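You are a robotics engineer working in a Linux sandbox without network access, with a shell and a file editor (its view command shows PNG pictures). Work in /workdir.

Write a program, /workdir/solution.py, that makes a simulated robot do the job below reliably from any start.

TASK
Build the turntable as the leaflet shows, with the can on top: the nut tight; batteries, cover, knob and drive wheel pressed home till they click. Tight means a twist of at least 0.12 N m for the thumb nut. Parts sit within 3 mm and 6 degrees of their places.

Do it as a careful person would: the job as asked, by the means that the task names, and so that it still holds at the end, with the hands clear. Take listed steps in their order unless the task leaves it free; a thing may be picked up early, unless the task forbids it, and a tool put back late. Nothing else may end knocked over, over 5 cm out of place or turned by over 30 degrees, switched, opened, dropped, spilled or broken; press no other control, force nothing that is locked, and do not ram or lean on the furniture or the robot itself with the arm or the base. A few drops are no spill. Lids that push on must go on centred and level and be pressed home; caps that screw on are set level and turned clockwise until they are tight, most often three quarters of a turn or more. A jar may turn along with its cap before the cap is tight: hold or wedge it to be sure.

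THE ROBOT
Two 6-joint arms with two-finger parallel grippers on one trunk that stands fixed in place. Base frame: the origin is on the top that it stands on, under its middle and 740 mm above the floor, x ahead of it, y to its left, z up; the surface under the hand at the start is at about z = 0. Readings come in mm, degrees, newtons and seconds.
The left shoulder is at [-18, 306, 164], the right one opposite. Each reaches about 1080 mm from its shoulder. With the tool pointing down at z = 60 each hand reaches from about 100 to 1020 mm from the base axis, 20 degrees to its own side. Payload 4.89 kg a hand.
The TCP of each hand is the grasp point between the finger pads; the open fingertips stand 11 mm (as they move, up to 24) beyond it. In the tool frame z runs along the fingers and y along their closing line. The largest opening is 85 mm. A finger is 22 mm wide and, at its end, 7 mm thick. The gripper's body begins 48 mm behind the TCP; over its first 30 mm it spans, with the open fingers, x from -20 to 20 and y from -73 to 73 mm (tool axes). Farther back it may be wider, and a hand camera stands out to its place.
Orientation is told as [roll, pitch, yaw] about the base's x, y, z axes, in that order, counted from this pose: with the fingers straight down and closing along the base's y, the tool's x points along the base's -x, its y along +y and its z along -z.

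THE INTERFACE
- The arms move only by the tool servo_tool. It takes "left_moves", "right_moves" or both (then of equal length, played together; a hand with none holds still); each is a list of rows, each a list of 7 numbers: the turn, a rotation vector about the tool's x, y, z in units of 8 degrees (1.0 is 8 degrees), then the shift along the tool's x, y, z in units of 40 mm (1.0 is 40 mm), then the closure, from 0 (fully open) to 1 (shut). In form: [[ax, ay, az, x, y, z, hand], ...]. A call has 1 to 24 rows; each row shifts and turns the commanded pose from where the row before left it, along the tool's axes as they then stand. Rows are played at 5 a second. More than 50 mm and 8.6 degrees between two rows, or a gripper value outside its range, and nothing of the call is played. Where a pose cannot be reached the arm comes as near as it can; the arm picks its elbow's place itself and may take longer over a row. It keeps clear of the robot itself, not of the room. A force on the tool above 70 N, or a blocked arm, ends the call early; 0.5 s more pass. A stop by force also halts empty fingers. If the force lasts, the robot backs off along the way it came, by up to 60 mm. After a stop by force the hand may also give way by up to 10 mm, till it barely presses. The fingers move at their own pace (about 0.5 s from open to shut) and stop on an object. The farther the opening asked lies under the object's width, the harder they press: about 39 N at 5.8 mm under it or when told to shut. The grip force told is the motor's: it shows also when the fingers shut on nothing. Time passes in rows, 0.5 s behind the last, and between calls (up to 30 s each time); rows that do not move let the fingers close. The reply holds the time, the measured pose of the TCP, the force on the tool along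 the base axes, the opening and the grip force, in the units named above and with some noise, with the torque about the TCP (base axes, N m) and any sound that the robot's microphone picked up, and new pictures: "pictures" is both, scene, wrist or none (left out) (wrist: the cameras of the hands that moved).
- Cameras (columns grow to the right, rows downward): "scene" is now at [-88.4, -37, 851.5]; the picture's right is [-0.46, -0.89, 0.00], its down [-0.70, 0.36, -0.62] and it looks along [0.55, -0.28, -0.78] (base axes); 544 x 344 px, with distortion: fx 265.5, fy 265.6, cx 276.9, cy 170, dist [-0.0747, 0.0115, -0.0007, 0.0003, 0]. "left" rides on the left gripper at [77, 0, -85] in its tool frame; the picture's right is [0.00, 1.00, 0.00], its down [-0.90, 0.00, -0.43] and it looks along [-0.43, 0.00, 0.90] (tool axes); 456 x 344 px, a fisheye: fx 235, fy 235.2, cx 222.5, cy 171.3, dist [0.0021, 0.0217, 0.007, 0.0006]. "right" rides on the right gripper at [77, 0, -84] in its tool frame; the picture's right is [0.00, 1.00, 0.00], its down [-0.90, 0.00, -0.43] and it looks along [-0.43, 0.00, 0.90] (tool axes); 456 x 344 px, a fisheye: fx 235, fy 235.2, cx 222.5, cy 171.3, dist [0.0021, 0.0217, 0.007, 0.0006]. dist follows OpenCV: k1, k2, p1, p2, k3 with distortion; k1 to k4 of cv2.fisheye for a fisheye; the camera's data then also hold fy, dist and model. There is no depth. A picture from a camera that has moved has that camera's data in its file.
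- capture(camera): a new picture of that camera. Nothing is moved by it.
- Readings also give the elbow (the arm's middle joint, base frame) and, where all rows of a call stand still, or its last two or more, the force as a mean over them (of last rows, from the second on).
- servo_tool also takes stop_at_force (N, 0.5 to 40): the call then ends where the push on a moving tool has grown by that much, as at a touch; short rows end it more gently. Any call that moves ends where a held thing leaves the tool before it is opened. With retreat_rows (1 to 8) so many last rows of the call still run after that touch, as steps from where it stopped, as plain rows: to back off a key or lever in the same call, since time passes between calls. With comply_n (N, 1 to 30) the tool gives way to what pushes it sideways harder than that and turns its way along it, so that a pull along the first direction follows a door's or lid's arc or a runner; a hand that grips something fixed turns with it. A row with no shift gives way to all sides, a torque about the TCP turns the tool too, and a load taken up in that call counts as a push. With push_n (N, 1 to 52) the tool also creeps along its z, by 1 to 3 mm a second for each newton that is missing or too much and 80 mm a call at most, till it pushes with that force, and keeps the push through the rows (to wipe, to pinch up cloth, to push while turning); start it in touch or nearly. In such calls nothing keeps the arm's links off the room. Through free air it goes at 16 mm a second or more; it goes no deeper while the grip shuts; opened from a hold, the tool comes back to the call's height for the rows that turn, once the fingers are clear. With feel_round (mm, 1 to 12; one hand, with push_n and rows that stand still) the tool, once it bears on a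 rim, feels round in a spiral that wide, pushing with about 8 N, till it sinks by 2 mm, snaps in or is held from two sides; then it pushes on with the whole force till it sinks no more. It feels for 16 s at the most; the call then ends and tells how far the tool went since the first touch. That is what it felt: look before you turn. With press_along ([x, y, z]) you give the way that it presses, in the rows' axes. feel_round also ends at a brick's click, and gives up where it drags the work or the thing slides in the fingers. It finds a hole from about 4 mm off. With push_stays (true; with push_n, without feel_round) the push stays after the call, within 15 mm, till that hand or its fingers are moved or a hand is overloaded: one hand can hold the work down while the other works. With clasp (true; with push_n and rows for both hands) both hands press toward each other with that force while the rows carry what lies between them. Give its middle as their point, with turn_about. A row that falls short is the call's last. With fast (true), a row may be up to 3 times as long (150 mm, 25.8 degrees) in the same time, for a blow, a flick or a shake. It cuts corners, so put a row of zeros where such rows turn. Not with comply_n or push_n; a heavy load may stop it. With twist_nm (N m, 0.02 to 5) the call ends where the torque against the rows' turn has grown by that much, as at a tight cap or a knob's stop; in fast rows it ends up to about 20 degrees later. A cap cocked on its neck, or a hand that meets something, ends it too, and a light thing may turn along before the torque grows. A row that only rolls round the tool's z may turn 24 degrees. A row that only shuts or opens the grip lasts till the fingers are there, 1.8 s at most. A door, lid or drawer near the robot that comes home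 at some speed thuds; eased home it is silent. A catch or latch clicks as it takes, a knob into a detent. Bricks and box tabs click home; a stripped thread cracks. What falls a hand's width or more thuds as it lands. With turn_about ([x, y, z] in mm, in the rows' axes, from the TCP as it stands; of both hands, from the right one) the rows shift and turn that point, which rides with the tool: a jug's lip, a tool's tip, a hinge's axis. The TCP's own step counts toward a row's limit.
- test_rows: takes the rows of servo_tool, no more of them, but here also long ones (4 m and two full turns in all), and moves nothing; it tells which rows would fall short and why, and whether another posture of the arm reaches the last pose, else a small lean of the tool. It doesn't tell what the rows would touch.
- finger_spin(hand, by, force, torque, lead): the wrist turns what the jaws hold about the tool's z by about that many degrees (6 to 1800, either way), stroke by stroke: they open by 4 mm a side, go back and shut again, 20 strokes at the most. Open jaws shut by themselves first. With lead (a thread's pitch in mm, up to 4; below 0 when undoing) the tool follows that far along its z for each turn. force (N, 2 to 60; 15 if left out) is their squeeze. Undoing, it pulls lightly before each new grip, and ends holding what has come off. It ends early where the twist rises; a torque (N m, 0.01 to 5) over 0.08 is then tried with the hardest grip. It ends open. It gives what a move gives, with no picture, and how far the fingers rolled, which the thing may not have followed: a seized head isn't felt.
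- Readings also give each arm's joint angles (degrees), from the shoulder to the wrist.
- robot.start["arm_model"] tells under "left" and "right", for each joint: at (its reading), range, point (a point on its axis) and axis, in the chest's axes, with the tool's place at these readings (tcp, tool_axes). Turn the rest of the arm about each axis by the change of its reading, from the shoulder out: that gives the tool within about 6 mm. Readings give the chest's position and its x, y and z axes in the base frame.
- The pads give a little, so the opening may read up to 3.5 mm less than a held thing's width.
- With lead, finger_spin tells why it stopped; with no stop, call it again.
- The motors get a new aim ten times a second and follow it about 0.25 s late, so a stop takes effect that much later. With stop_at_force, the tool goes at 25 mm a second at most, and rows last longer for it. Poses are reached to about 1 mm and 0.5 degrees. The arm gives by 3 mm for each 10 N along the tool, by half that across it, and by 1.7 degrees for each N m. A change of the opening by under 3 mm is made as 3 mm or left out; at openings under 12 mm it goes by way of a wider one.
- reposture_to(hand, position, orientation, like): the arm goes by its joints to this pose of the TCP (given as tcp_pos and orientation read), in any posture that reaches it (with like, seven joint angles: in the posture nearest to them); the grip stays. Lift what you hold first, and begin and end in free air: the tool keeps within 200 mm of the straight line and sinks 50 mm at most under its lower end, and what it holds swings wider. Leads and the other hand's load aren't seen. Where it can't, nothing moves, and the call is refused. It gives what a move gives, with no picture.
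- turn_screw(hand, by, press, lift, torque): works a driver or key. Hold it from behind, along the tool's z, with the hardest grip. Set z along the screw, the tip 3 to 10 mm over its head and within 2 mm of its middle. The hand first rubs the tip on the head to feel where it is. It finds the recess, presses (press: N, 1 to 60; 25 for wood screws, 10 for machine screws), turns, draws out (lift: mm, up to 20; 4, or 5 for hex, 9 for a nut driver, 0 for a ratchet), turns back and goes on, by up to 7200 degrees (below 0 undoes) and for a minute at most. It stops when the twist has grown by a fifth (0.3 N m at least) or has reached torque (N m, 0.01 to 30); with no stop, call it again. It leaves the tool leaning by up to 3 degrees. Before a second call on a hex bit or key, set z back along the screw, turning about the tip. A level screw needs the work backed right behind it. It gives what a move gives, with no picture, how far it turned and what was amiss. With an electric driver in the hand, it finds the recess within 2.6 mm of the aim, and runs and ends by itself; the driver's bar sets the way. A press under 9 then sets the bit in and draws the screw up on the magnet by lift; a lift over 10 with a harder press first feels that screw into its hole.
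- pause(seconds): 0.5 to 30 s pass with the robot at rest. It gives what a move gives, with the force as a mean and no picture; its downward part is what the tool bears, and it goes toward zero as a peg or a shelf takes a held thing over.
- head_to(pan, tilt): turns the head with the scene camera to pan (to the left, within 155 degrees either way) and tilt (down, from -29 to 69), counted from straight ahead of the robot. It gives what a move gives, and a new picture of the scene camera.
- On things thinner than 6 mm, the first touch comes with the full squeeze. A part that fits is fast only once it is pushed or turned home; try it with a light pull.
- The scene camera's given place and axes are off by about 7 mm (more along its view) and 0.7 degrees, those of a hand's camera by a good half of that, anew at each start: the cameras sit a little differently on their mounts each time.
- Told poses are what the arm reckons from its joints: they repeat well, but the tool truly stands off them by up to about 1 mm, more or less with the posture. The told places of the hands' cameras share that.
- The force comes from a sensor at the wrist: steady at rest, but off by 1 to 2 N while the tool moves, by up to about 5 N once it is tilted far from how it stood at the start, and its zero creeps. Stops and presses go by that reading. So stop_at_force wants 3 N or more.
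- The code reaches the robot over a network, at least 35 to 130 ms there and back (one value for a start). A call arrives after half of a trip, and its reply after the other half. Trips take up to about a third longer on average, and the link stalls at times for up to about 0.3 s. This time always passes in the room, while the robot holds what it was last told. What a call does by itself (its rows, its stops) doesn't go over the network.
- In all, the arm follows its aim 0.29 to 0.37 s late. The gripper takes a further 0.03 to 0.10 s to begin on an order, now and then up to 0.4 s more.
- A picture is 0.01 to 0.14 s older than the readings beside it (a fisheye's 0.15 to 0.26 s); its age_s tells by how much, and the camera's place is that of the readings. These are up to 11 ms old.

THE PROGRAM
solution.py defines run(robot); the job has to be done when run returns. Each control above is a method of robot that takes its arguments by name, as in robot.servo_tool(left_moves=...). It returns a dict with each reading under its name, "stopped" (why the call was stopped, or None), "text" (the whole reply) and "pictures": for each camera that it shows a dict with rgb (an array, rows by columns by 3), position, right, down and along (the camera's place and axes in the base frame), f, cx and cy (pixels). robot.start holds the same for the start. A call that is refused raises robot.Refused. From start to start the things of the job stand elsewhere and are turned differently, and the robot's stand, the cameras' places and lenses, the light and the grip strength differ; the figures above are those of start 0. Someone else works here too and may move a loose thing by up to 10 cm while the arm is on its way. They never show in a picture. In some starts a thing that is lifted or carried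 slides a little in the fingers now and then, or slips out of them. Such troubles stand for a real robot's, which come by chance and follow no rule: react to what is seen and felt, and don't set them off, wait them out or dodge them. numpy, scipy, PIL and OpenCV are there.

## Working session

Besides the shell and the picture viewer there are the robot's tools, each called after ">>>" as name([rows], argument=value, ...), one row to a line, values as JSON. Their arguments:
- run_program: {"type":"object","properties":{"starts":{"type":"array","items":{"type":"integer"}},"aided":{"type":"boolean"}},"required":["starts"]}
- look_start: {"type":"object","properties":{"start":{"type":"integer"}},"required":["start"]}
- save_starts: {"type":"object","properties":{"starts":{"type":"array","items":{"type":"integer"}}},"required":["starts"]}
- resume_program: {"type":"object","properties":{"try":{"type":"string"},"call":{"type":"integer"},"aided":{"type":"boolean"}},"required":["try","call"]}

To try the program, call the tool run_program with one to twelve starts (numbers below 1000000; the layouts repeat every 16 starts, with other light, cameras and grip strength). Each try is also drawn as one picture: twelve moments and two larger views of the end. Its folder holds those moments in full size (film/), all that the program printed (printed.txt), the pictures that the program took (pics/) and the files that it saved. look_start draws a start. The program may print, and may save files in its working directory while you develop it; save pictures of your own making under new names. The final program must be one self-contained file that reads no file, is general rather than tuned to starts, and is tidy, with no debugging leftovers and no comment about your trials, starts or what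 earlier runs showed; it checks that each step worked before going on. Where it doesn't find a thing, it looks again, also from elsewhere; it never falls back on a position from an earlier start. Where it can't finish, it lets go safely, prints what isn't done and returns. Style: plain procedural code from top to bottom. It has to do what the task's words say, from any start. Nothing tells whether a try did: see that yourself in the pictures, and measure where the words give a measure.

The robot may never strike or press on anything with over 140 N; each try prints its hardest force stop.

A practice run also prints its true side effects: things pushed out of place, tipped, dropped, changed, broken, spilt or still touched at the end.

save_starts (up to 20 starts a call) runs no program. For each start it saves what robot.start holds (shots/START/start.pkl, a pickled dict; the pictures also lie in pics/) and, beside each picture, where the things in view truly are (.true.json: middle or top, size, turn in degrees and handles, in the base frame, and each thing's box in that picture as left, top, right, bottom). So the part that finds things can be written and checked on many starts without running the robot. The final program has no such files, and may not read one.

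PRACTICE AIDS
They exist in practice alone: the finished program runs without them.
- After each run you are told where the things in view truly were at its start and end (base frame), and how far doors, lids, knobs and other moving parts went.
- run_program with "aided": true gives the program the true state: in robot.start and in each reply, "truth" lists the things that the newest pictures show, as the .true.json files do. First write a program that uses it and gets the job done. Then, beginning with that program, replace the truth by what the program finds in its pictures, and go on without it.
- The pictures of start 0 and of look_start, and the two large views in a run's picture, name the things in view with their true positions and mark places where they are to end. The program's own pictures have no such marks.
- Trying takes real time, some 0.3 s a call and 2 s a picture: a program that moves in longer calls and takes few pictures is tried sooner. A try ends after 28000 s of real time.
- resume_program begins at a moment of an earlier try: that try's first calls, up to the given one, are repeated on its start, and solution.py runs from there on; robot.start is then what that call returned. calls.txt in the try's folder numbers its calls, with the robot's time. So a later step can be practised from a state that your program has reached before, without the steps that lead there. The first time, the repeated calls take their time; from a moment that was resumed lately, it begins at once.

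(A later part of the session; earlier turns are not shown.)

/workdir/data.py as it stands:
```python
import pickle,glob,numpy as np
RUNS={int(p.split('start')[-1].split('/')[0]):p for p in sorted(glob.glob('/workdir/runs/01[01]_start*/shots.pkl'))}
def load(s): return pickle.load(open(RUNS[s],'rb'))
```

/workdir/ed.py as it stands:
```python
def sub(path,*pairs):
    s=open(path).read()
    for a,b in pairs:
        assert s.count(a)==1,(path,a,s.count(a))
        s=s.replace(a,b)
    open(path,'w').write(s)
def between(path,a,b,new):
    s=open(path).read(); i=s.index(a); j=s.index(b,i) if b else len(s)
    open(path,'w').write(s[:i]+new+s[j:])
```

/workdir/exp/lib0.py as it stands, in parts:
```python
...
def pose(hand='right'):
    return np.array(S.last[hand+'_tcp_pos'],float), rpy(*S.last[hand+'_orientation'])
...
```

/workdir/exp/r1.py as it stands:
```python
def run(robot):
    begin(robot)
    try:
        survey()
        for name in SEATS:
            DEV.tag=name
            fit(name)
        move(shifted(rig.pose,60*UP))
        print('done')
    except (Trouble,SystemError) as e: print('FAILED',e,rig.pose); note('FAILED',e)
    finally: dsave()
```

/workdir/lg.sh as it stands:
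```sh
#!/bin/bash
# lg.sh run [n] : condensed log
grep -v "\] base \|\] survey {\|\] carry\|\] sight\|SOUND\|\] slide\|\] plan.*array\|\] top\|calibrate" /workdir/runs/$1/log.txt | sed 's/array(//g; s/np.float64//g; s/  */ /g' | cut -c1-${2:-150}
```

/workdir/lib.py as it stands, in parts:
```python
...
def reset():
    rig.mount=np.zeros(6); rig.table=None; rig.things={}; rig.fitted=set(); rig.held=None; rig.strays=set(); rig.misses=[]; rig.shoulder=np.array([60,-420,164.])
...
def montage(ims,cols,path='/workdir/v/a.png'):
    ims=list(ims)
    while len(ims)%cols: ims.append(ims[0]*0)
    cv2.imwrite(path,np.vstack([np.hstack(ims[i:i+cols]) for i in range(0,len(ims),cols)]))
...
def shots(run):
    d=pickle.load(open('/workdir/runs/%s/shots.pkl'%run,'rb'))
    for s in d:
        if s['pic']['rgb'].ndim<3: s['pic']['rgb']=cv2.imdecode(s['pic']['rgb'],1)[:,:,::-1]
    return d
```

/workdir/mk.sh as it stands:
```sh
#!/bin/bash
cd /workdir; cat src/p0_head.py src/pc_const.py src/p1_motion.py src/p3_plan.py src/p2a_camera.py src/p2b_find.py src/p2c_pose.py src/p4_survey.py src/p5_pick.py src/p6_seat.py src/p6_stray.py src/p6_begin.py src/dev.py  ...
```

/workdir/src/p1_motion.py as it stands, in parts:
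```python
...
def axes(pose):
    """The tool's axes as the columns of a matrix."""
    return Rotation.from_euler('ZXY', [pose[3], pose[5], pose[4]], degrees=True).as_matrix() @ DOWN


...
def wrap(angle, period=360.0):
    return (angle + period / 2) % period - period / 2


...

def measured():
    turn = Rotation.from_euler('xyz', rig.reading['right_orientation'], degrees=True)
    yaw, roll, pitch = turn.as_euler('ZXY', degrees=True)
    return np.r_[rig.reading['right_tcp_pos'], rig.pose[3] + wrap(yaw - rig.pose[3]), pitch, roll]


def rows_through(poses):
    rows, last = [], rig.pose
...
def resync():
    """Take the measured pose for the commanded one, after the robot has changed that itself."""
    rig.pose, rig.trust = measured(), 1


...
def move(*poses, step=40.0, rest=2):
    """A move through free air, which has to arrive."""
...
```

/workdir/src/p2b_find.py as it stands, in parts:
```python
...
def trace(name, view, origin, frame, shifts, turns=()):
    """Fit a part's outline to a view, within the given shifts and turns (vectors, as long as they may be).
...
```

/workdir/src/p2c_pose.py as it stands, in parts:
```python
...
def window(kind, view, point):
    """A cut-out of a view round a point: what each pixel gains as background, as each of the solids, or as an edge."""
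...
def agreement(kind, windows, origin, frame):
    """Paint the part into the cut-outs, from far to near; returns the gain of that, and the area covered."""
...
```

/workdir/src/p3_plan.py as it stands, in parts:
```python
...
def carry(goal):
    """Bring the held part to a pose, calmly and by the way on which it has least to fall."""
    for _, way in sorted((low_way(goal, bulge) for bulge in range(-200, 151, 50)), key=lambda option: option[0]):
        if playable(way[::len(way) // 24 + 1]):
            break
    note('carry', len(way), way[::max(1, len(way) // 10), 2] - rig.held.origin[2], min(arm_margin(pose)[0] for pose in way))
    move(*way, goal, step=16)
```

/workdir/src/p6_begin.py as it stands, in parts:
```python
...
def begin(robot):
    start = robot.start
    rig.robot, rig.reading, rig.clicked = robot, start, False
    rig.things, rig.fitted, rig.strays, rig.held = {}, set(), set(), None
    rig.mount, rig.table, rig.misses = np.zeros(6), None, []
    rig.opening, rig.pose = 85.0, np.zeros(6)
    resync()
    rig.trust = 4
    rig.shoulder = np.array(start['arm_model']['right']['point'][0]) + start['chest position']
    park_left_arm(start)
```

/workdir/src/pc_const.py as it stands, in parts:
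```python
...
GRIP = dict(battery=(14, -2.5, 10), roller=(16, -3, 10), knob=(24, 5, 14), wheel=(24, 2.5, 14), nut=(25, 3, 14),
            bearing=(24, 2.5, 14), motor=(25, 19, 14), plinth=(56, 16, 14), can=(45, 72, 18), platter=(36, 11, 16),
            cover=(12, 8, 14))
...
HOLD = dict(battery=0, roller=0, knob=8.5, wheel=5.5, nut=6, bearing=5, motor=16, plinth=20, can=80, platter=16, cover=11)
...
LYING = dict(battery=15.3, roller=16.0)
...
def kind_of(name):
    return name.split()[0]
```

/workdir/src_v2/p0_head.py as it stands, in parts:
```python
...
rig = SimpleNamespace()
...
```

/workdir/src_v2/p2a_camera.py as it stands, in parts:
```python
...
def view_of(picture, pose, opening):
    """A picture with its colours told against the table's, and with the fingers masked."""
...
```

```bash
cd /workdir && grep -H -B4 "slipped out" runs/*/log.txt | grep -v "\] sight\|\] plan" | sed 's/runs.//; s/.log.txt//; s/  */ /g' | cut -c1-170 | head -70; ls runs/*/shots.pkl | tr '\n' ' '
```

```text
019_start10-[61] grip nut 24.8 42.4 [ 0.3 -0. -0.6 0.1 0.2 0.1] [ 0.8 0.2 -0.3]
019_start10-[61] carry 21 [20.4 42. 56. 56. 56. 56. 81. 81. 81. 90. 97. ] 28.261773991018117
019_start10-[61] STOPPED stopped in row 6 (right hand): the held thing left the tool; the commanded pose is now the measured one
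019_start10:[61] TROUBLE the nut slipped out [ 323.8 -622.5 80.8 -75.8 -0.4 -0.1]
--
019_start6-[17] grip battery 2 14.1 21.3 [ 0.1 0.8 0.7 0. 0.1 -0.1] [-0.6 -0.4 0.6]
019_start6-[17] STOPPED stopped in row 3 (right hand): the held thing left the tool; the commanded pose is now the measured one
019_start6:[17] TROUBLE the battery 2 slipped out [ 203.1 -236.8 57.3 -88.5 0.1 -5.1]
--
021_start11-[69] grip can 44.9 29.3 [ 0. -0.2 1. 0.1 0. 0. ] [-0.7 1.2 0.7]
021_start11-[69] carry 30 [ 20. 20. 20. 20. 26.8 56. 67.5 81. 107. 107. ] 107.10480577723584
021_start11-[69] STOPPED stopped in row 16 (right hand): the held thing left the tool; the commanded pose is now the measured one
021_start11:[69] TROUBLE the can slipped out [ 433. -547.5 151.6 -45.5 0.1 0. ]
--
021_start6-[25] grip cover 12.0 33.1 [ 0.3 0.4 -0.2 0.2 0.2 0. ] [0.3 0.3 0.7]
021_start6-[25] carry 23 [26.3 50.1 50.1 50.1 50.1 50.1 50.1 50.1 50.1 42.1 42.1 52. ] 100.77503576373624
021_start6-[25] STOPPED stopped in row 7 (right hand): the held thing left the tool; the commanded pose is now the measured one
021_start6:[25] TROUBLE the cover slipped out [ 287.5 -808.3 81.4 -88.5 -0.3 -0.2]
--
021_start6-[47] grip roller 1 16.0 20.8 [0.2 0.1 0.5 0. 0. 0.1] [-0.5 0.5 0.8]
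021_start6-[47] STOPPED stopped in row 3 (right hand): the held thing left the tool; the commanded pose is now the measured one
021_start6:[47] TROUBLE the roller 1 slipped out [ 262.4 -126.2 57.9 90. -0.1 0. ]
--
024_start12-[60] grip bearing 23.7 35.9 [-0.2 0.1 0.2 -0.1 0. 0.1] [-0.2 -0.1 0.5]
024_start12-[60] carry 29 [19.6 17.7 17.7 17.7 18.2 37.8 39.7 54.9 56.8 54.9 54.8 56.9 83.9 87.7 97.5] 29.62330626615693
024_start12-[60] STOPPED stopped in row 10 (right hand): the held thing left the tool; the commanded pose is now the measured one
024_start12:[60] TROUBLE the bearing slipped out [ 216.9 -691.8 47.3 -70.5 10. -0.1]
runs/003_start0/shots.pkl runs/004_start0/shots.pkl runs/005_start0/shots.pkl runs/007_start0/shots.pkl runs/008_start0/shots.pkl runs/010_start14/shots.pkl runs/010_start6/shots.pkl runs/011_start1/shots.pkl runs/011_start2/shots.pkl runs/011_start3/shots.pkl runs/011_start4/shots.pkl runs/011_start5/shots.pkl runs/011_start7/shots.pkl runs/011_start8/shots.pkl runs/011_start9/shots.pkl runs/012_start3/shots.pkl runs/014_start3/shots.pkl runs/015_start3/shots.pkl runs/016_start3/shots.pkl runs/017_start3/shots.pkl runs/019_start0/shots.pkl runs/019_start14/shots.pkl runs/021_start11/shots.pkl runs/021_start12/shots.pkl runs/021_start13/shots.pkl runs/022_start0/shots.pkl runs/022_start13/shots.pkl runs/023_start1/shots.pkl runs/023_start15/shots.pkl runs/024_start12/shots.pkl runs/024_start6/shots.pkl 
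```

```bash
cd /workdir && awk '{print $4,$5,$6}' runs/025_start17/calls.txt | sort | uniq -c; python - <<'EOF'
import json,glob,numpy as np,cv2
fs=sorted(glob.glob('runs/025_start17/pics/*_right.json'),key=lambda f:int(f.split('/')[-1].split('_')[0]))
caps=[l.split()[:2] for l in open('runs/025_start17/calls.txt') if 'capture' in l]
print(' '.join('%d:%s'%(i+1,c[0]) for i,c in enumerate(caps[:72])))
ims=[]
for i in range(51,69):
    im=cv2.imread(fs[i].replace('.json','.png')); cv2.putText(im,'%d call %s'%(i,caps[i-1][0]),(60,30),0,0.8,(0,0,255),2); ims.append(cv2.resize(im,None,fx=.55,fy=.55))
cv2.imwrite('v/a.png',np.vstack([np.hstack(ims[i:i+6]) for i in (0,6,12)]))
EOF
```

```text
    398 capture  
      3 finger_spin  
    857 servo_tool  
    134 test_rows  
1:4 2:6 3:8 4:10 5:12 6:14 7:16 8:19 9:21 10:23 11:25 12:53 13:55 14:63 15:84 16:98 17:100 18:108 19:133 20:137 21:139 22:146 23:166 24:171 25:173 26:180 27:202 28:206 29:208 30:215 31:243 32:247 33:249 34:257 35:280 36:284 37:286 38:294 39:312 40:317 41:319 42:327 43:345 44:354 45:356 46:363 47:381 48:396 49:398 50:405 51:423 52:427 53:429 54:437 55:439 56:441 57:443 58:445 59:447 60:450 61:452 62:454 63:456 64:467 65:504 66:508 67:510 68:517 69:548 70:552 71:554 72:561
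```

View /workdir/v/a.png

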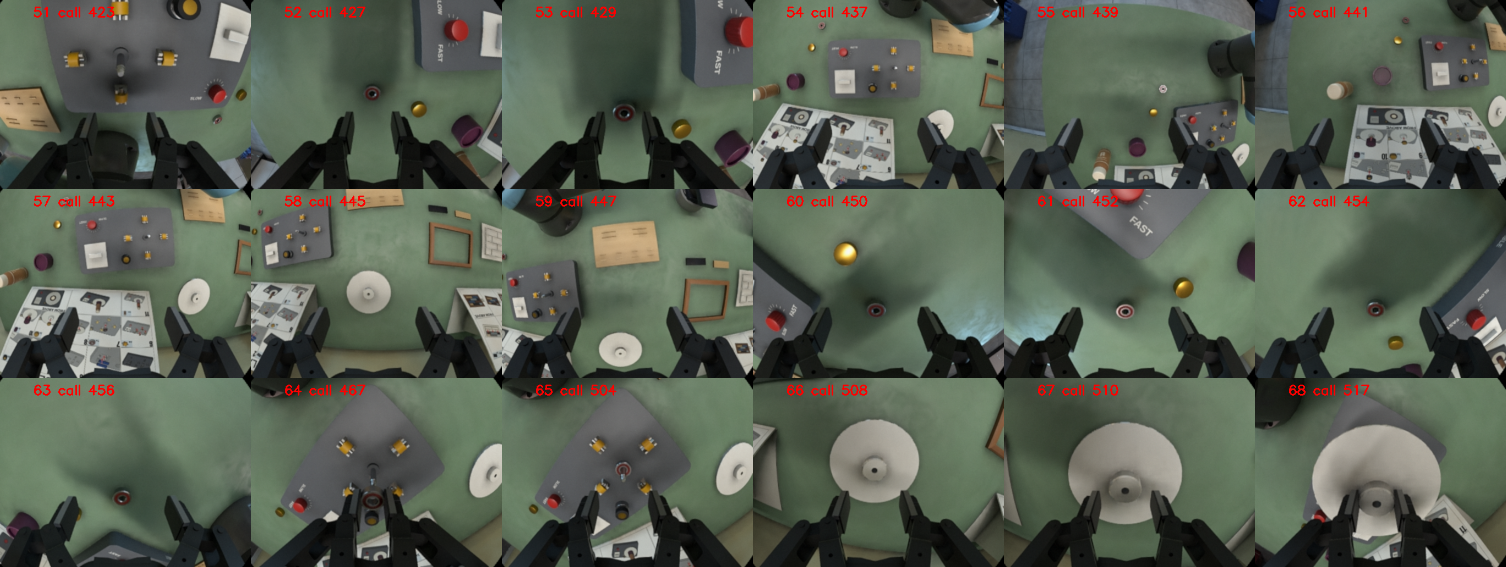

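```bash
cd /workdir && grep -B1 -A1 finger_spin runs/025_start*/calls.txt | sed 's/runs.025_//; s/.calls.txt//' | tr '\n' ';'; echo; grep -h "fingers rolled" runs/02[14]*/log.txt | cut -c1-420
python - <<'EOF'
from ed import *
sub('src/p1_motion.py',
("""def measured():
    turn = Rotation.from_euler('xyz', rig.reading['right_orientation'], degrees=True)
    yaw, roll, pitch = turn.as_euler('ZXY', degrees=True)
    return np.r_[rig.reading['right_tcp_pos'], rig.pose[3] + wrap(yaw - rig.pose[3]), pitch, roll]
""",'''def measured():
    """The hand's pose, its yaw counted through as many turns as the arm's first and last joint have made."""
    turn = Rotation.from_euler('xyz', rig.reading['right_orientation'], degrees=True)
    yaw, roll, pitch = turn.as_euler('ZXY', degrees=True)
    first, *_, last = rig.reading['right_joint angles']
    return np.r_[rig.reading['right_tcp_pos'], first - last + wrap(yaw - first + last), pitch, roll]
'''))
sub('src/pc_const.py',("plinth=(56, 16, 14), can=(45, 72, 18)","plinth=(56, 24, 14), can=(45, 87, 18)"))
sub('src/p3_plan.py',("move(*way, goal, step=16)","move(*way, goal, step=9)"))
sub('src/p6_begin.py',("    rig.opening, rig.pose = 85.0, np.zeros(6)\n    resync()\n    rig.trust = 4\n","    rig.opening, rig.pose, rig.trust = 85.0, measured(), 4\n"))
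sub('exp/r2.py',("step=16","step=9"))
EOF
./mk.sh exp/r1.py
```

```text
start16-547 714.4 s servo_tool;start16:548 778.1 s finger_spin;start16:549 839.7 s finger_spin;start16:550 872.8 s finger_spin;start16-551 873.9 s servo_tool;--;start17-568 689.7 s servo_tool;start17:569 750.8 s finger_spin;start17:570 810.4 s finger_spin;start17:571 843.0 s finger_spin;start17-572 844.0 s servo_tool;--;start22-546 727.3 s servo_tool;start22:547 791.5 s finger_spin;start22:548 853.7 s finger_spin;start22:549 878.4 s finger_spin;start22-550 879.6 s servo_tool;--;start28-524 704.6 s servo_tool;start28:525 769.1 s finger_spin;start28:526 832.4 s finger_spin;start28:527 867.5 s finger_spin;start28-528 868.7 s servo_tool;
[62] ['time: 710.3', 'fingers rolled: 1050.0', 'strokes: 7'] [ 328.  -412.1   75.8]
[62] ['time: 772.5', 'fingers rolled: 900.0', 'strokes: 6'] [ 327.2 -411.6   72.3]
[62] ['time: 807.0', 'fingers rolled: 200.0', 'strokes: 4', 'stopped: the twist at the wrist rose to the torque asked for'] [ 328.1 -412.2   71.9]
[73] ['time: 746.8', 'fingers rolled: 1050.0', 'strokes: 7'] [ 438.  -425.6   75.3]
[73] ['time: 808.2', 'fingers rolled: 900.0', 'strokes: 6'] [ 437.9 -425.2   72.8]
[73] ['time: 842.6', 'fingers rolled: 200.0', 'strokes: 4', 'stopped: the twist at the wrist rose to the torque asked for'] [ 435.7 -425.    72.4]
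```

>>> run_program(starts=[17,22,18,19])

```text
start 17: the program ran to its end; ended at 1176 s after 764 calls; force stops 0; side effects: none; picture: runs/028_start17/film.png
truly, at the start (base frame, mm): turntable base middle [312.0, -486.0, 40.0], turned -85.0 degrees; motor middle [328.0, -676.0, 21.0], turned -168.0 degrees; roller middle [195.0, -144.0, 16.0], turned -84.0 degrees; roller middle [199.0, -188.0, 16.0], turned -84.0 degrees; roller middle [204.0, -232.0, 16.0], turned -84.0 degrees; roller middle [209.0, -276.0, 16.0], turned -84.0 degrees; ball bearing middle [177.0, -672.0, 5.0], turned -173.0 degrees; platter middle [501.0, -232.0, 11.0], turned 153.0 degrees; plinth middle [368.0, -753.0, 20.0], turned 178.0 degrees; display can middle [406.0, -865.0, 64.0], turned -88.0 degrees; battery middle [133.0, -173.0, 15.0], turned -84.0 degrees; battery middle [143.0, -261.0, 15.0], turned -84.0 degrees; battery cover middle [307.0, -847.0, 8.0], turned -92.0 degrees; speed knob middle [202.0, -749.0, 9.0], turned 161.0 degrees; drive wheel middle [148.0, -749.0, 6.0], turned 163.0 degrees; thumb nut middle [252.0, -702.0, 6.0], turned -146.0 degrees
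truly, at the end (base frame, mm): turntable base middle [312.0, -485.0, 40.0], turned -85.0 degrees; motor middle [368.0, -485.0, 35.0], turned -147.0 degrees; roller middle [312.0, -481.0, 41.0], turned 95.0 degrees; roller middle [302.0, -381.0, 41.0], turned 95.0 degrees; roller middle [357.0, -426.0, 41.0], turned -174.0 degrees; roller middle [257.0, -435.0, 41.0], turned -175.0 degrees; platter middle [307.0, -431.0, 60.0], turned 83.0 degrees; plinth middle [307.0, -431.0, 77.0], turned -162.0 degrees; display can middle [307.0, -432.0, 154.0], turned -67.0 degrees; battery middle [346.0, -571.0, 21.0], turned -85.0 degrees; battery middle [371.0, -568.0, 21.0], turned -83.0 degrees; battery cover middle [358.0, -569.0, 38.0], turned -85.0 degrees; speed knob middle [273.0, -577.0, 43.0], turned 120.0 degrees; thumb nut middle [307.0, -431.0, 78.0], turned -110.0 degrees; trivet leaflet middle [594.0, 290.0, 133.0], turned -92.0 degrees; trivet base middle [306.0, 315.0, 9.0], turned -92.0 degrees
Trouble: the motor slipped out.
Trouble: the roller 2 is not where it was.
Trouble: the roller 3 does not go into its seat.
done

start 22: the program ran to its end; ended at 1053 s after 635 calls; force stops 0; side effects: none; picture: runs/028_start22/film.png
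truly, at the start (base frame, mm): turntable base middle [283.0, -513.0, 40.0], turned -80.0 degrees; motor middle [63.0, -604.0, 21.0], turned -170.0 degrees; roller middle [262.0, -126.0, 16.0], turned -88.0 degrees; roller middle [264.0, -170.0, 16.0], turned -88.0 degrees; roller middle [265.0, -214.0, 16.0], turned -88.0 degrees; roller middle [266.0, -258.0, 16.0], turned -88.0 degrees; ball bearing middle [83.0, -708.0, 5.0], turned -156.0 degrees; platter middle [382.0, -212.0, 11.0], turned 177.0 degrees; plinth middle [322.0, -765.0, 20.0], turned 160.0 degrees; display can middle [354.0, -879.0, 64.0], turned -80.0 degrees; battery middle [199.0, -150.0, 15.0], turned -88.0 degrees; battery middle [201.0, -238.0, 15.0], turned -88.0 degrees; battery cover middle [244.0, -870.0, 8.0], turned -92.0 degrees; speed knob middle [124.0, -627.0, 9.0], turned -163.0 degrees; drive wheel middle [257.0, -701.0, 6.0], turned -179.0 degrees; thumb nut middle [199.0, -703.0, 6.0], turned -173.0 degrees
truly, at the end (base frame, mm): turntable base middle [299.0, -453.0, 40.0], turned -83.0 degrees; roller middle [287.0, -349.0, 41.0], turned 96.0 degrees; roller middle [298.0, -448.0, 41.0], turned 97.0 degrees; roller middle [242.0, -405.0, 41.0], turned -173.0 degrees; roller middle [343.0, -393.0, 41.0], turned -174.0 degrees; platter middle [293.0, -399.0, 60.0], turned 94.0 degrees; plinth middle [293.0, -399.0, 77.0], turned 166.0 degrees; display can middle [293.0, -399.0, 154.0], turned -28.0 degrees; battery middle [359.0, -535.0, 21.0], turned -83.0 degrees; battery middle [334.0, -538.0, 21.0], turned -83.0 degrees; battery cover middle [347.0, -536.0, 38.0], turned -83.0 degrees; speed knob middle [261.0, -546.0, 43.0], turned -156.0 degrees; drive wheel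 middle [356.0, -452.0, 52.0], turned 172.0 degrees; trivet leaflet middle [592.0, 269.0, 133.0], turned -93.0 degrees; trivet base middle [305.0, 301.0, 9.0], turned -93.0 degrees; turntable leaflet middle [518.0, -587.0, 133.0], turned -94.0 degrees
done

start 18: the program ran to its end; ended at 1106 s after 673 calls; force stops 0; side effects: none; picture: runs/028_start18/film.png
truly, at the start (base frame, mm): turntable base middle [332.0, -526.0, 40.0], turned -86.0 degrees; motor middle [188.0, -589.0, 21.0], turned 175.0 degrees; roller middle [307.0, -204.0, 16.0], turned -97.0 degrees; roller middle [302.0, -248.0, 16.0], turned -97.0 degrees; roller middle [296.0, -291.0, 16.0], turned -97.0 degrees; roller middle [291.0, -335.0, 16.0], turned -97.0 degrees; ball bearing middle [326.0, -700.0, 5.0], turned -166.0 degrees; platter middle [464.0, -202.0, 11.0], turned -156.0 degrees; plinth middle [421.0, -716.0, 20.0], turned 178.0 degrees; display can middle [434.0, -794.0, 64.0], turned -92.0 degrees; battery middle [241.0, -218.0, 15.0], turned -97.0 degrees; battery middle [230.0, -306.0, 15.0], turned -97.0 degrees; battery cover middle [320.0, -859.0, 8.0], turned -120.0 degrees; speed knob middle [339.0, -746.0, 9.0], turned -172.0 degrees; drive wheel middle [230.0, -782.0, 6.0], turned -156.0 degrees; thumb nut middle [198.0, -655.0, 6.0], turned 152.0 degrees
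truly, at the end (base frame, mm): turntable base middle [332.0, -526.0, 40.0], turned -86.0 degrees; motor middle [389.0, -528.0, 35.0], turned -167.0 degrees; roller middle [332.0, -521.0, 41.0], turned 94.0 degrees; roller middle [279.0, -474.0, 41.0], turned -177.0 degrees; roller middle [325.0, -421.0, 41.0], turned 94.0 degrees; roller middle [378.0, -467.0, 41.0], turned -177.0 degrees; ball bearing middle [329.0, -471.0, 44.0], turned -132.0 degrees; platter middle [447.0, -223.0, 11.0], turned -157.0 degrees; plinth middle [421.0, -716.0, 20.0], turned 178.0 degrees; display can middle [434.0, -794.0, 64.0], turned -92.0 degrees; battery middle [363.0, -612.0, 21.0], turned -86.0 degrees; battery middle [388.0, -610.0, 21.0], turned -86.0 degrees; battery cover middle [375.0, -611.0, 38.0], turned -86.0 degrees; speed knob middle [289.0, -617.0, 43.0], turned 146.0 degrees; drive wheel middle [389.0, -528.0, 52.0], turned -108.0 degrees; thumb nut middle [198.0, -655.0, 6.0], turned 152.0 degrees
Trouble: the platter slipped out.
Trouble: the platter was not found.
FAILED the platter was not found [ 353.4 -620.5  181.    79.4    0.     0. ]

start 19: the program ran to its end; ended at 1028 s after 599 calls; force stops 0; side effects: none; picture: runs/028_start19/film.png
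truly, at the start (base frame, mm): turntable base middle [340.0, -469.0, 40.0], turned -75.0 degrees; motor middle [201.0, -580.0, 21.0], turned -179.0 degrees; roller middle [322.0, -131.0, 16.0], turned -91.0 degrees; roller middle [321.0, -175.0, 16.0], turned -91.0 degrees; roller middle [320.0, -219.0, 16.0], turned -91.0 degrees; roller middle [319.0, -263.0, 16.0], turned -91.0 degrees; ball bearing middle [199.0, -701.0, 5.0], turned -172.0 degrees; platter middle [578.0, -232.0, 11.0], turned -174.0 degrees; plinth middle [478.0, -702.0, 20.0], turned 178.0 degrees; display can middle [465.0, -785.0, 64.0], turned -68.0 degrees; battery middle [257.0, -151.0, 15.0], turned -91.0 degrees; battery middle [256.0, -239.0, 15.0], turned -91.0 degrees; battery cover middle [372.0, -822.0, 8.0], turned -76.0 degrees; speed knob middle [288.0, -762.0, 9.0], turned -157.0 degrees; drive wheel middle [214.0, -746.0, 6.0], turned -170.0 degrees; thumb nut middle [408.0, -691.0, 6.0], turned -147.0 degrees
truly, at the end (base frame, mm): turntable base middle [339.0, -468.0, 40.0], turned -75.0 degrees; motor middle [394.0, -459.0, 35.0], turned -149.0 degrees; roller middle [338.0, -463.0, 41.0], turned 105.0 degrees; roller middle [311.0, -367.0, 41.0], turned 106.0 degrees; roller middle [373.0, -402.0, 41.0], turned -165.0 degrees; roller middle [276.0, -428.0, 41.0], turned -166.0 degrees; ball bearing middle [324.0, -415.0, 44.0], turned -111.0 degrees; platter middle [325.0, -415.0, 60.0], turned 140.0 degrees; plinth middle [324.0, -416.0, 77.0], turned -152.0 degrees; display can middle [324.0, -416.0, 154.0], turned -38.0 degrees; battery middle [411.0, -540.0, 21.0], turned -76.0 degrees; battery middle [386.0, -547.0, 21.0], turned -76.0 degrees; battery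 cover middle [398.0, -543.0, 38.0], turned -75.0 degrees; speed knob middle [315.0, -566.0, 43.0], turned -142.0 degrees; thumb nut middle [324.0, -415.0, 78.0], turned -144.0 degrees; trivet leaflet middle [569.0, 341.0, 133.0], turned -86.0 degrees
Trouble: the bearing has been moved.
done
```

```bash
cd /workdir; ./lg.sh 028_start18 | tail -22; ./lg.sh 028_start17 | sed -n '/grip motor/,/grip roller 4/p'; grep -h "STOPPED\|rolled" runs/028*/log.txt | cut -c1-200
```

```text
[97] examine platter [ 322. -604. 73.] 0.31 [ 356. -611.2 40.3] [-21. 96. 16.]
[97] examine platter [ 366. -584. 16.] 0.33 [ 366.6 -627.6 -19.6] [ 0. 98. 18.]
[101] examine platter [ 362. -632. 16.] 0.35 [ 359.4 -609.4 13.7] [ 2. -100. 8.]
[101] examine platter [ 334. -604. 60.] 0.34 [ 355.2 -612.7 27.2] [ 9. -100. -1.]
[101] TROUBLE the platter was not found [ 357.6 -620.6 181.1 79.8 -0. 0. ]
[107] survey again [] {}
[111] examine platter [ 446. -224. 16.] 0.65 [ 446.7 -223.1 11. ] [ 0. 0. -100.]
[115] examine platter [ 362. -632. 16.] 0.35 [ 360.4 -609.6 14. ] [ -0. -100. 6.]
[115] examine platter [ 330. -604. 60.] 0.35 [ 353.5 -611.6 25.7] [ 12. -99. -5.]
[119] examine platter [ 314. -612. 48.] 0.3 [ 354.6 -609.9 19.3] [ -6. -100. 6.]
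[119] examine platter [ 354. -592. 16.] 0.27 [ 370.3 -618.4 -17.3] [-15. 90. -42.]
[123] examine platter [ 294. -460. 48.] -0.07 [ 318.7 -488.5 12.2] [-17. 98. -11.]
[123] examine platter [ 290. -496. 16.] -0.03 [ 317.6 -547. 49.5] [72. 69. 4.]
[129] survey again ['platter'] {'platter': [ 446., -224., 0., 0.])}
[133] examine platter [ 446. -224. 16.] 0.65 [ 446.7 -223. 11.9] [ 0. 0. -100.]
[137] examine platter [ 298. -456. 48.] -0.05 [ 288.2 -487.1 5.8] [62. 77. 14.]
[137] examine platter [ 290. -492. 16.] -0.04 [ 269.4 -525.1 -27.8] [ 90. -36. 25.]
[141] examine platter [ 322. -608. 73.] 0.31 [ 356.1 -618.7 40.9] [ -1. -100. 6.]
[141] examine platter [ 366. -584. 16.] 0.27 [ 371. -609.6 -23.4] [ 13. -89. 43.]
[145] examine platter [ 362. -632. 16.] 0.23 [ 372. -607.2 -20.2] [10. 85. 51.]
[145] examine platter [ 334. -604. 60.] 0.35 [ 354.3 -612. 26.1] [ 10. -99. -1.]
[145] FAILED the platter was not found
[29] grip motor 24.8 34.3 [ 0.2 -0.3 -0.1 -0.3 0. -0.1] [0.2 0. 0.2]
[29] STOPPED stopped in row 3 (right hand): the held thing left the tool; the commanded pose is now the measured one
[29] TROUBLE the motor slipped out [ 328.7 -675.5 62.1 -60.3 0.1 -0.1]
[35] survey again ['motor'] {'motor': [ 332., -674., 0., 0.])}
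[39] examine motor [ 332. -674. 16.] 0.33 [ 331.7 -675.9 0.8] [ -1. 5. 100.]
[39] examine motor [ 300. -634. 44.5] 0.32 [ 329.4 -624.3 21.1] [-11. 94. 34.]
[39] grip motor 24.8 30.1 [-0.2 0.3 -0.8 0.2 0. 0.2] [-0.3 0.1 0.4]
[40] sunk [0.9 0.6 0.4] [-0.3 0.1 7.2]
[40] pressed motor -0.1 [-2.5 1.7 12.3] False
[41] in seat motor [0.94] [ 0.4 -0.2] 0.0
[43] grip wheel 23.7 30.2 [ 0.6 0.1 -0.1 0.4 0.2 -0.2] [ 0.8 -0.3 0.1]
[44] sunk [0.6 0. 1.6] [-0.1 0.3 6.2]
[44] pressed wheel 0.0 [-1.8 2. 22.9] True
[45] in seat wheel [0.94] [ 0.3 -0.3] -1.4210854715202004e-14
[47] grip roller 1 16.1 35.1 [ 0.2 -0.4 -0.9 0. 0.3 0.2] [0.4 0.3 0.3]
[48] sunk [ 0.1 -0.1 0. ] [-1.5 0.7 5.9]
[49] in seat roller 1 [0.93] [-0.2 0.8] -1.0499999999999972
[51] TROUBLE the roller 2 is not where it was [ 198.2 -188.6 57.9 97.5 0. 0. ]
[57] survey again ['roller 2'] {'roller 2': [ 156., -222., -105., 16.])}
[61] examine roller 2 [ 156. -222. 18.] 0.82 [ 153.9 -222.5 16.2] [20. 98. 3.]
[61] examine roller 2 [ 196. -228. 8.] 0.06 [ 202.9 -228.4 14.6] [73. -1. 69.]
[61] grip roller 2 16.1 24.8 [ 0.6 -0.4 0.4 -0.1 -0. 0. ] [ 0.3 0.1 -0.2]
[62] sunk [0. 0.4 0. ] [-1.5 1.5 6.8]
[63] in seat roller 2 [0.97] [-0.4 1.8] -2.0999999999999943
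[65] grip roller 3 16.1 39.2 [-0.1 0. 0.1 -0.1 0. -0.3] [-0.2 0. 0.4]
[66] sunk [0.3 0.8 9.2] [-1.8 0. 6. ]
[66] sunk [-0.6 1.5 9.6] [ 0.5 -2.2 5.2]
[66] sunk [0.2 0.9 9.1] [-0.5 -1.8 7.1]
[66] sunk [0.4 0.1 9.1] [-0.8 -0.4 7.9]
[66] sunk [ 0.5 -0.2 9.2] [-0.3 1.2 6.5]
[66] sunk [1.3 0.6 9.5] [0.3 2.4 7.8]
[66] sunk [0.5 1.1 9.1] [-1.9 1.1 5.5]
[66] sunk [-1.7 0.2 10.1] [-1.3 0. 5.4]
[66] sunk [-1.1 -1.1 9.8] [-2.1 0. 5.5]
[66] sunk [ 0.9 -1.4 9.7] [-1.6 1.1 5.1]
[66] sunk [ 1.8 0.2 10. ] [-1.6 1. 5.7]
[66] sunk [1.2 1.8 9.4] [-1.9 0.4 5.8]
[66] sunk [-0.6 2.3 9.5] [-1.4 0.1 5.7]
[66] TROUBLE the roller 3 does not go into its seat [ 361.4 -425.4 74.4 5.5 5.1 0. ]
[66] sunk [-296. -43.8 -35.2] [-1.5 -0.8 5.9]
[72] survey again ['roller 3'] {'roller 3': [ 292., -136., -15., 16.])}
[76] examine roller 3 [ 288. -132. 8.] 0.8 [ 290.8 -133.3 8.3] [87. 49. -2.]
[76] grip roller 3 16.1 38.8 [ 0.4 -0.4 -0.5 0. -0.1 0. ] [ 0. -0.3 0.3]
[77] sunk [ 0.3 0.4 -0.1] [-1.2 0.4 6. ]
[78] in seat roller 3 [0.94] [-0.4 -0.5] -2.0999999999999943
[80] grip roller 4 16.1 39.0 [ 0.7 0.1 -0.1 -0.2 -0.2 0. ] [ 0.6 -0.1 0.2]
[29] STOPPED stopped in row 3 (right hand): the held thing left the tool; the commanded pose is now the measured one
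[93] ['time: 984.7', 'fingers rolled: 1050.0', 'strokes: 7'] [ 307.6 -430.8  102.6 -189.4   -0.2   -0.2]
[93] ['time: 1044.8', 'fingers rolled: 900.0', 'strokes: 6'] [ 307.3 -430.8   99.1 -189.5    0.1   -0.7]
[93] STOPPED the twist at the wrist rose to the torque asked for
[93] ['time: 1077.5', 'fingers rolled: 205.0', 'strokes: 4', 'stopped: the twist at the wrist rose to the torque asked for'] [ 307.4 -431.    98.5  -38.1    0.     0.2]
[57] STOPPED stopped in row 7 (right hand): the held thing left the tool; the commanded pose is now the measured one
[71] ['time: 829.6', 'fingers rolled: 1050.0', 'strokes: 7'] [ 324.9 -414.9  100.4 -180.7    0.    -0.2]
[71] ['time: 891.4', 'fingers rolled: 900.0', 'strokes: 6'] [ 324.7 -414.8   96.3 -180.4    0.3    0.6]
[71] STOPPED the twist at the wrist rose to the torque asked for
[71] ['time: 924.2', 'fingers rolled: 201.0', 'strokes: 4', 'stopped: the twist at the wrist rose to the torque asked for'] [ 323.8 -414.6   95.6  -34.6   -0.7   -0.1]
[75] ['time: 847.9', 'fingers rolled: 1010.0', 'strokes: 7'] [ 293.6 -399.   101.3 -178.6   -0.4    0.6]
[75] ['time: 911.6', 'fingers rolled: 900.0', 'strokes: 6'] [ 293.2 -398.8   99.3 -178.4   -0.6   -0.2]
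[75] STOPPED the twist at the wrist rose to the torque asked for
[75] ['time: 946.3', 'fingers rolled: 232.0', 'strokes: 4', 'stopped: the twist at the wrist rose to the torque asked for'] [ 293.3 -398.7   98.7  -20.1    0.7    0. ]
```

```bash
cd /workdir && cat t19.py | head -60; python - <<'EOF'
from lib import *
d=shots('028_start17'); e=shots('028_start18')
ims=[cv2.resize(np.ascontiguousarray(d[i]['pic']['rgb'][140:260,160:290,::-1]),(390,360),interpolation=cv2.INTER_CUBIC) for i in (64,65,76)]
ims+=[cv2.resize(np.ascontiguousarray(e[i]['pic']['rgb'][60:260,115:332,::-1]),(390,360),interpolation=cv2.INTER_CUBIC) for i in (107,108,109)]
montage(ims,3)
EOF
sed -n '/\[64\]/,/\[66\]   sunk/p' runs/028_start17/log.txt | head -9
```

```text
from t18 import *
rng=np.random.default_rng(0)
for tag,name,views,c,a in cases():
    t=time.time()
    q,o,f=attitude(name,views,c+rng.uniform(-8,8,3))
    print(tag,round(q,2),o+f[:,2]*SIZE[name][1]/2-c,round(np.degrees(np.arccos(f[:,2]@a))),round(time.time()-t,1))
[64] sight roller 3 [-2.9 -0.  21.9  0. ]
[65] sight roller 3 [ 0.4  0.2 -3.9  0. ]
[65] grip roller 3 16.1 39.2 [-0.1  0.   0.1 -0.1  0.  -0.3] [-0.2  0.   0.4]
[65] carry 20 [37.6 35.5 35.5 27.6 27.6 43.4 49.6 49.6 62.6 62.6] 27.581809249867945
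[66] slide 0.27 [ 0.   0.  -0.5]
[66] base 1.0 [4.1 6.6 0.6]
[66]   sunk [0.3 0.8 9.2] [-1.8  0.   6. ]
```

View /workdir/v/a.png

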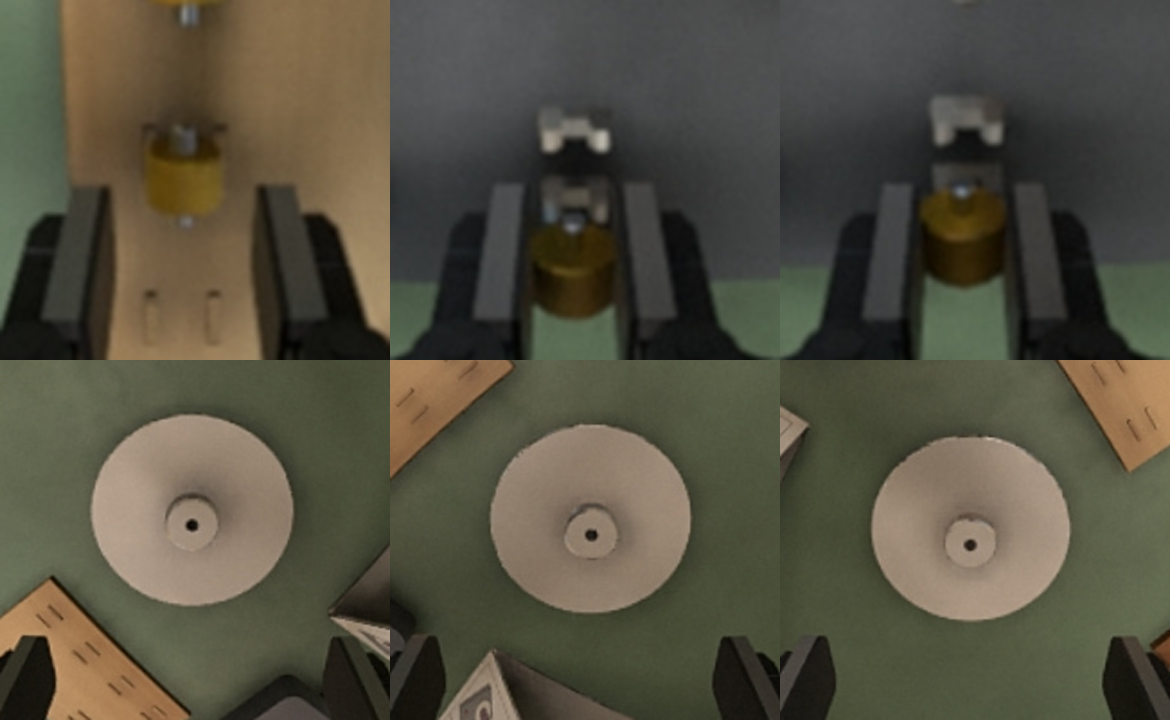

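```bash
cd /workdir && cat t18.py | head -50; cat > t24.py <<'EOF'
from lib import *
import glob,collections
R=collections.defaultdict(list)
for f in sorted(glob.glob('runs/0[12]*/shots.pkl')):
    run=f.split('/')[1]
    if int(run[:3])<19: continue
    d=shots(run); reset(); view_of(d[0]['pic'],d[0]['pose'],d[0]['opening'])
    for i,s in enumerate(d):
        h=s.get('held')
        if not h: continue
        rig.mount=s['mount']; v=view_of(s['pic'],s['pose'],s['opening']); tool=axes(v.pose); kind=kind_of(h['name'])
        o=v.pose[:3]+tool@h['origin']; fr=tool@h['frame']
        way=tool@np.array([0.8,0,0.6])
        sc,o2,_=trace(kind,v,o,fr,[10*way])
        s0,o0,_=trace(kind,v,o,fr,[1.5*way])
        R[kind].append((run,i,sc,(o2-o)@way,s0))
for k,L in R.items():
    a=np.array([l[2:] for l in L]); print(k,len(a),'score',a[:,0].min().round(2),np.median(a[:,0]).round(2),'shift',np.percentile(a[:,1],[0,10,50,90,100]).round(1))
    for l in L:
        if abs(l[3])>1.6: print('    ',l[0],l[1],np.round(l[2:],2))
EOF
python t24.py
```

```text
from lib import *
inv={v:k for k,v in TN.items()}
AX={('022_start0','knob 90'):[-.985,-.17,0],('022_start0','motor 90'):[.64,.77,0],('022_start0','can 90'):[.17,.98,0],('022_start13','nut 90'):[-.34,-.94,0],('022_start13','wheel 90'):[-.77,-.64,0],('022_start13','plinth 90'):[-.94,.34,0]}
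def cases():
  for run in ['022_start0','022_start13']:
    reset()
    d=pickle.load(open('runs/%s/shots.pkl'%run,'rb'))
    V=views_of(d)
    for i in range(11,len(d),4):
        s=d[i]; rig.mount=s['mount']; name,t=s['tag'].split()
        c=np.array([x for x in d[i+3]['truth'] if x['name']==inv[name]][0]['centre'],float)
        a=np.array(AX.get((run,s['tag']),[0,0,1 if t=='0' else -1]),float); a/=np.linalg.norm(a)
        rig.things=dict(s['things']); rig.fitted=set()
        yield s['tag'],name,V[i:i+4],c,a
if __name__=='__main__':
  for tag,name,views,c,a in cases():
    f=Rotation.align_vectors([a],[UP])[0].as_matrix(); o=c-a*SIZE[name][1]/2
    print(tag)
    out={}
    for v in views:
        lab=np.zeros(v.clear.shape,np.uint8); e=(v.place-o)@a
        for k,s in sorted(enumerate(SOLIDS[name],1),key=lambda ks:-max(ks[1][1]-e,e-ks[1][2])):
            h=cv2.convexHull((16*project(v,o+corners(*s[1:])@f.T)).astype(np.int32))
            cv2.fillConvexPoly(lab,h,k,shift=4); cv2.polylines(lab,[h],True,9,1,shift=4)
        halo=(cv2.dilate(lab,np.ones((9,9)))>0)&~(cv2.dilate(lab,np.ones((3,3)))>0)
        for k,s in enumerate(SOLIDS[name],1):
            if (lab==k).sum()>1: out.setdefault((k,s[0]),[]).append('%s %.1f'%(np.median(v.tones[lab==k],0),likeness(v,s[0])[lab==k].mean() if s[0]!='hole' else 0))
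        out.setdefault((0,'halo'),[]).append('%s'%np.r_[np.median(v.tones[halo],0)[:2],np.percentile(v.tones[halo][:,2],10)])
    for k in sorted(out): print('   ',k[1],*out[k])
battery 25 score 0.31 0.35 shift [-0.5  0.   0.1  0.6  1. ]
knob 12 score 0.37 0.4 shift [-0.7 -0.7 -0.4 -0.1  0.3]
cover 11 score 0.37 0.39 shift [-0.1  0.2  0.6  0.9  1.2]
motor 16 score 0.38 0.39 shift [-0.7 -0.7 -0.2  0.1  1.1]
wheel 11 score 0.47 0.52 shift [-0.7 -0.5 -0.2  0.2  0.4]
roller 45 score 0.26 0.34 shift [-1.6 -0.9  0.7  8.4 12. ]
     019_start14 46 [0.3  9.   0.35]
     019_start14 50 [0.31 5.8  0.33]
     019_start14 54 [0.34 5.9  0.33]
     021_start11 45 [0.29 8.6  0.34]
     021_start11 49 [0.34 6.8  0.35]
     021_start12 37 [0.29 9.   0.34]
     021_start12 45 [0.3  7.9  0.33]
     021_start12 49 [0.33 9.3  0.33]
     021_start13 48 [0.31 7.8  0.36]
     021_start13 52 [0.26 7.6  0.32]
     021_start13 56 [0.34 5.6  0.37]
     021_start13 60 [0.34 8.2  0.36]
     024_start12 52 [0.32 7.9  0.36]
     024_start12 56 [0.33 1.6  0.33]
     024_start6 61 [0.37 8.   0.35]
     028_start17 65 [0.36 8.1  0.27]
     028_start18 37 [ 0.29 12.    0.33]
     028_start18 45 [0.32 7.8  0.37]
     028_start18 49 [0.3  5.5  0.35]
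     028_start19 45 [0.31 7.   0.34]
     028_start22 62 [0.31 7.7  0.32]
bearing 11 score 0.37 0.62 shift [-2.5 -2.4  0.   0.2  0.2]
     024_start12 80 [ 0.39 -2.5   0.36]
     024_start12 91 [ 0.37 -2.4   0.36]
platter 7 score 0.34 0.37 shift [-0.3 -0.2  0.   0.2  0.3]
nut 7 score 0.4 0.43 shift [-0.1 -0.1  0.   0.3  0.5]
plinth 7 score 0.42 0.45 shift [-0.8 -0.7 -0.3  0.   0.1]
can 7 score 0.29 0.3 shift [-1.  -0.8 -0.4 -0.1  0. ]
```

```bash
cd /workdir && python - <<'EOF'
from ed import *
s=open('t24.py').read()
s=s.replace("""        sc,o2,_=trace(kind,v,o,fr,[10*way])
        s0,o0,_=trace(kind,v,o,fr,[1.5*way])
        R[kind].append((run,i,sc,(o2-o)@way,s0))""","""        w=[window(kind,v,o+HOLD[kind]*fr[:,2])]; f2=fr[:,[1,2,0]] if kind in LYING else fr
        sh=np.arange(-12,12.1,.25); g=np.array([agreement(kind,w,o+x*way,f2) for x in sh]); b=g[:,0].argmax()
        R[kind].append((run,i,g[b,0]/g[b,1],sh[b],g[48,0]/g[48,1]))""")
open('t25.py','w').write(s)
EOF
python t25.py
```

```text
battery 25 score 0.34 0.36 shift [-0.2 -0.2  0.5  1.2  1.5]
knob 12 score 0.4 0.47 shift [-1.  -0.9  0.1  0.5  1. ]
cover 11 score 0.18 0.31 shift [-2.5 -2.5 -2.  -1.  -0.8]
     019_start0 25 [ 0.28 -1.75  0.24]
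     019_start14 25 [ 0.38 -2.25  0.33]
     021_start11 25 [ 0.26 -2.    0.23]
     021_start12 25 [ 0.27 -2.5   0.25]
     021_start13 36 [ 0.34 -2.25  0.3 ]
     024_start12 32 [ 0.18 -2.5   0.14]
     028_start18 25 [ 0.32 -2.25  0.27]
motor 16 score 0.38 0.52 shift [-1.2 -1.2 -0.2  0.2  0.8]
wheel 11 score 0.51 0.6 shift [-0.5 -0.5 -0.2  0.2  0.5]
roller 45 score 0.44 0.49 shift [-6.2 -0.8 -0.2  0.5  1. ]
     028_start17 65 [ 0.49 -6.25  0.23]
bearing 11 score 0.29 0.43 shift [-0.5 -0.5  0.2  4.   4. ]
     024_start12 80 [0.29 4.   0.24]
     024_start12 91 [0.3  4.   0.23]
platter 7 score 0.36 0.44 shift [1.5 1.5 1.8 2.6 2.8]
     019_start0 57 [0.44 2.75 0.42]
     019_start14 62 [0.43 2.5  0.43]
     028_start17 88 [0.44 1.75 0.43]
     028_start19 66 [0.48 1.75 0.47]
     028_start22 70 [0.36 1.75 0.36]
nut 7 score 0.5 0.5 shift [-0.5 -0.5 -0.5 -0.1  0. ]
plinth 7 score 0.5 0.55 shift [-0.8 -0.6 -0.2  0.4  0.5]
can 7 score 0.28 0.33 shift [-1.8 -1.2  0.   0.8  0.8]
     021_start13 80 [ 0.33 -1.75  0.33]
```

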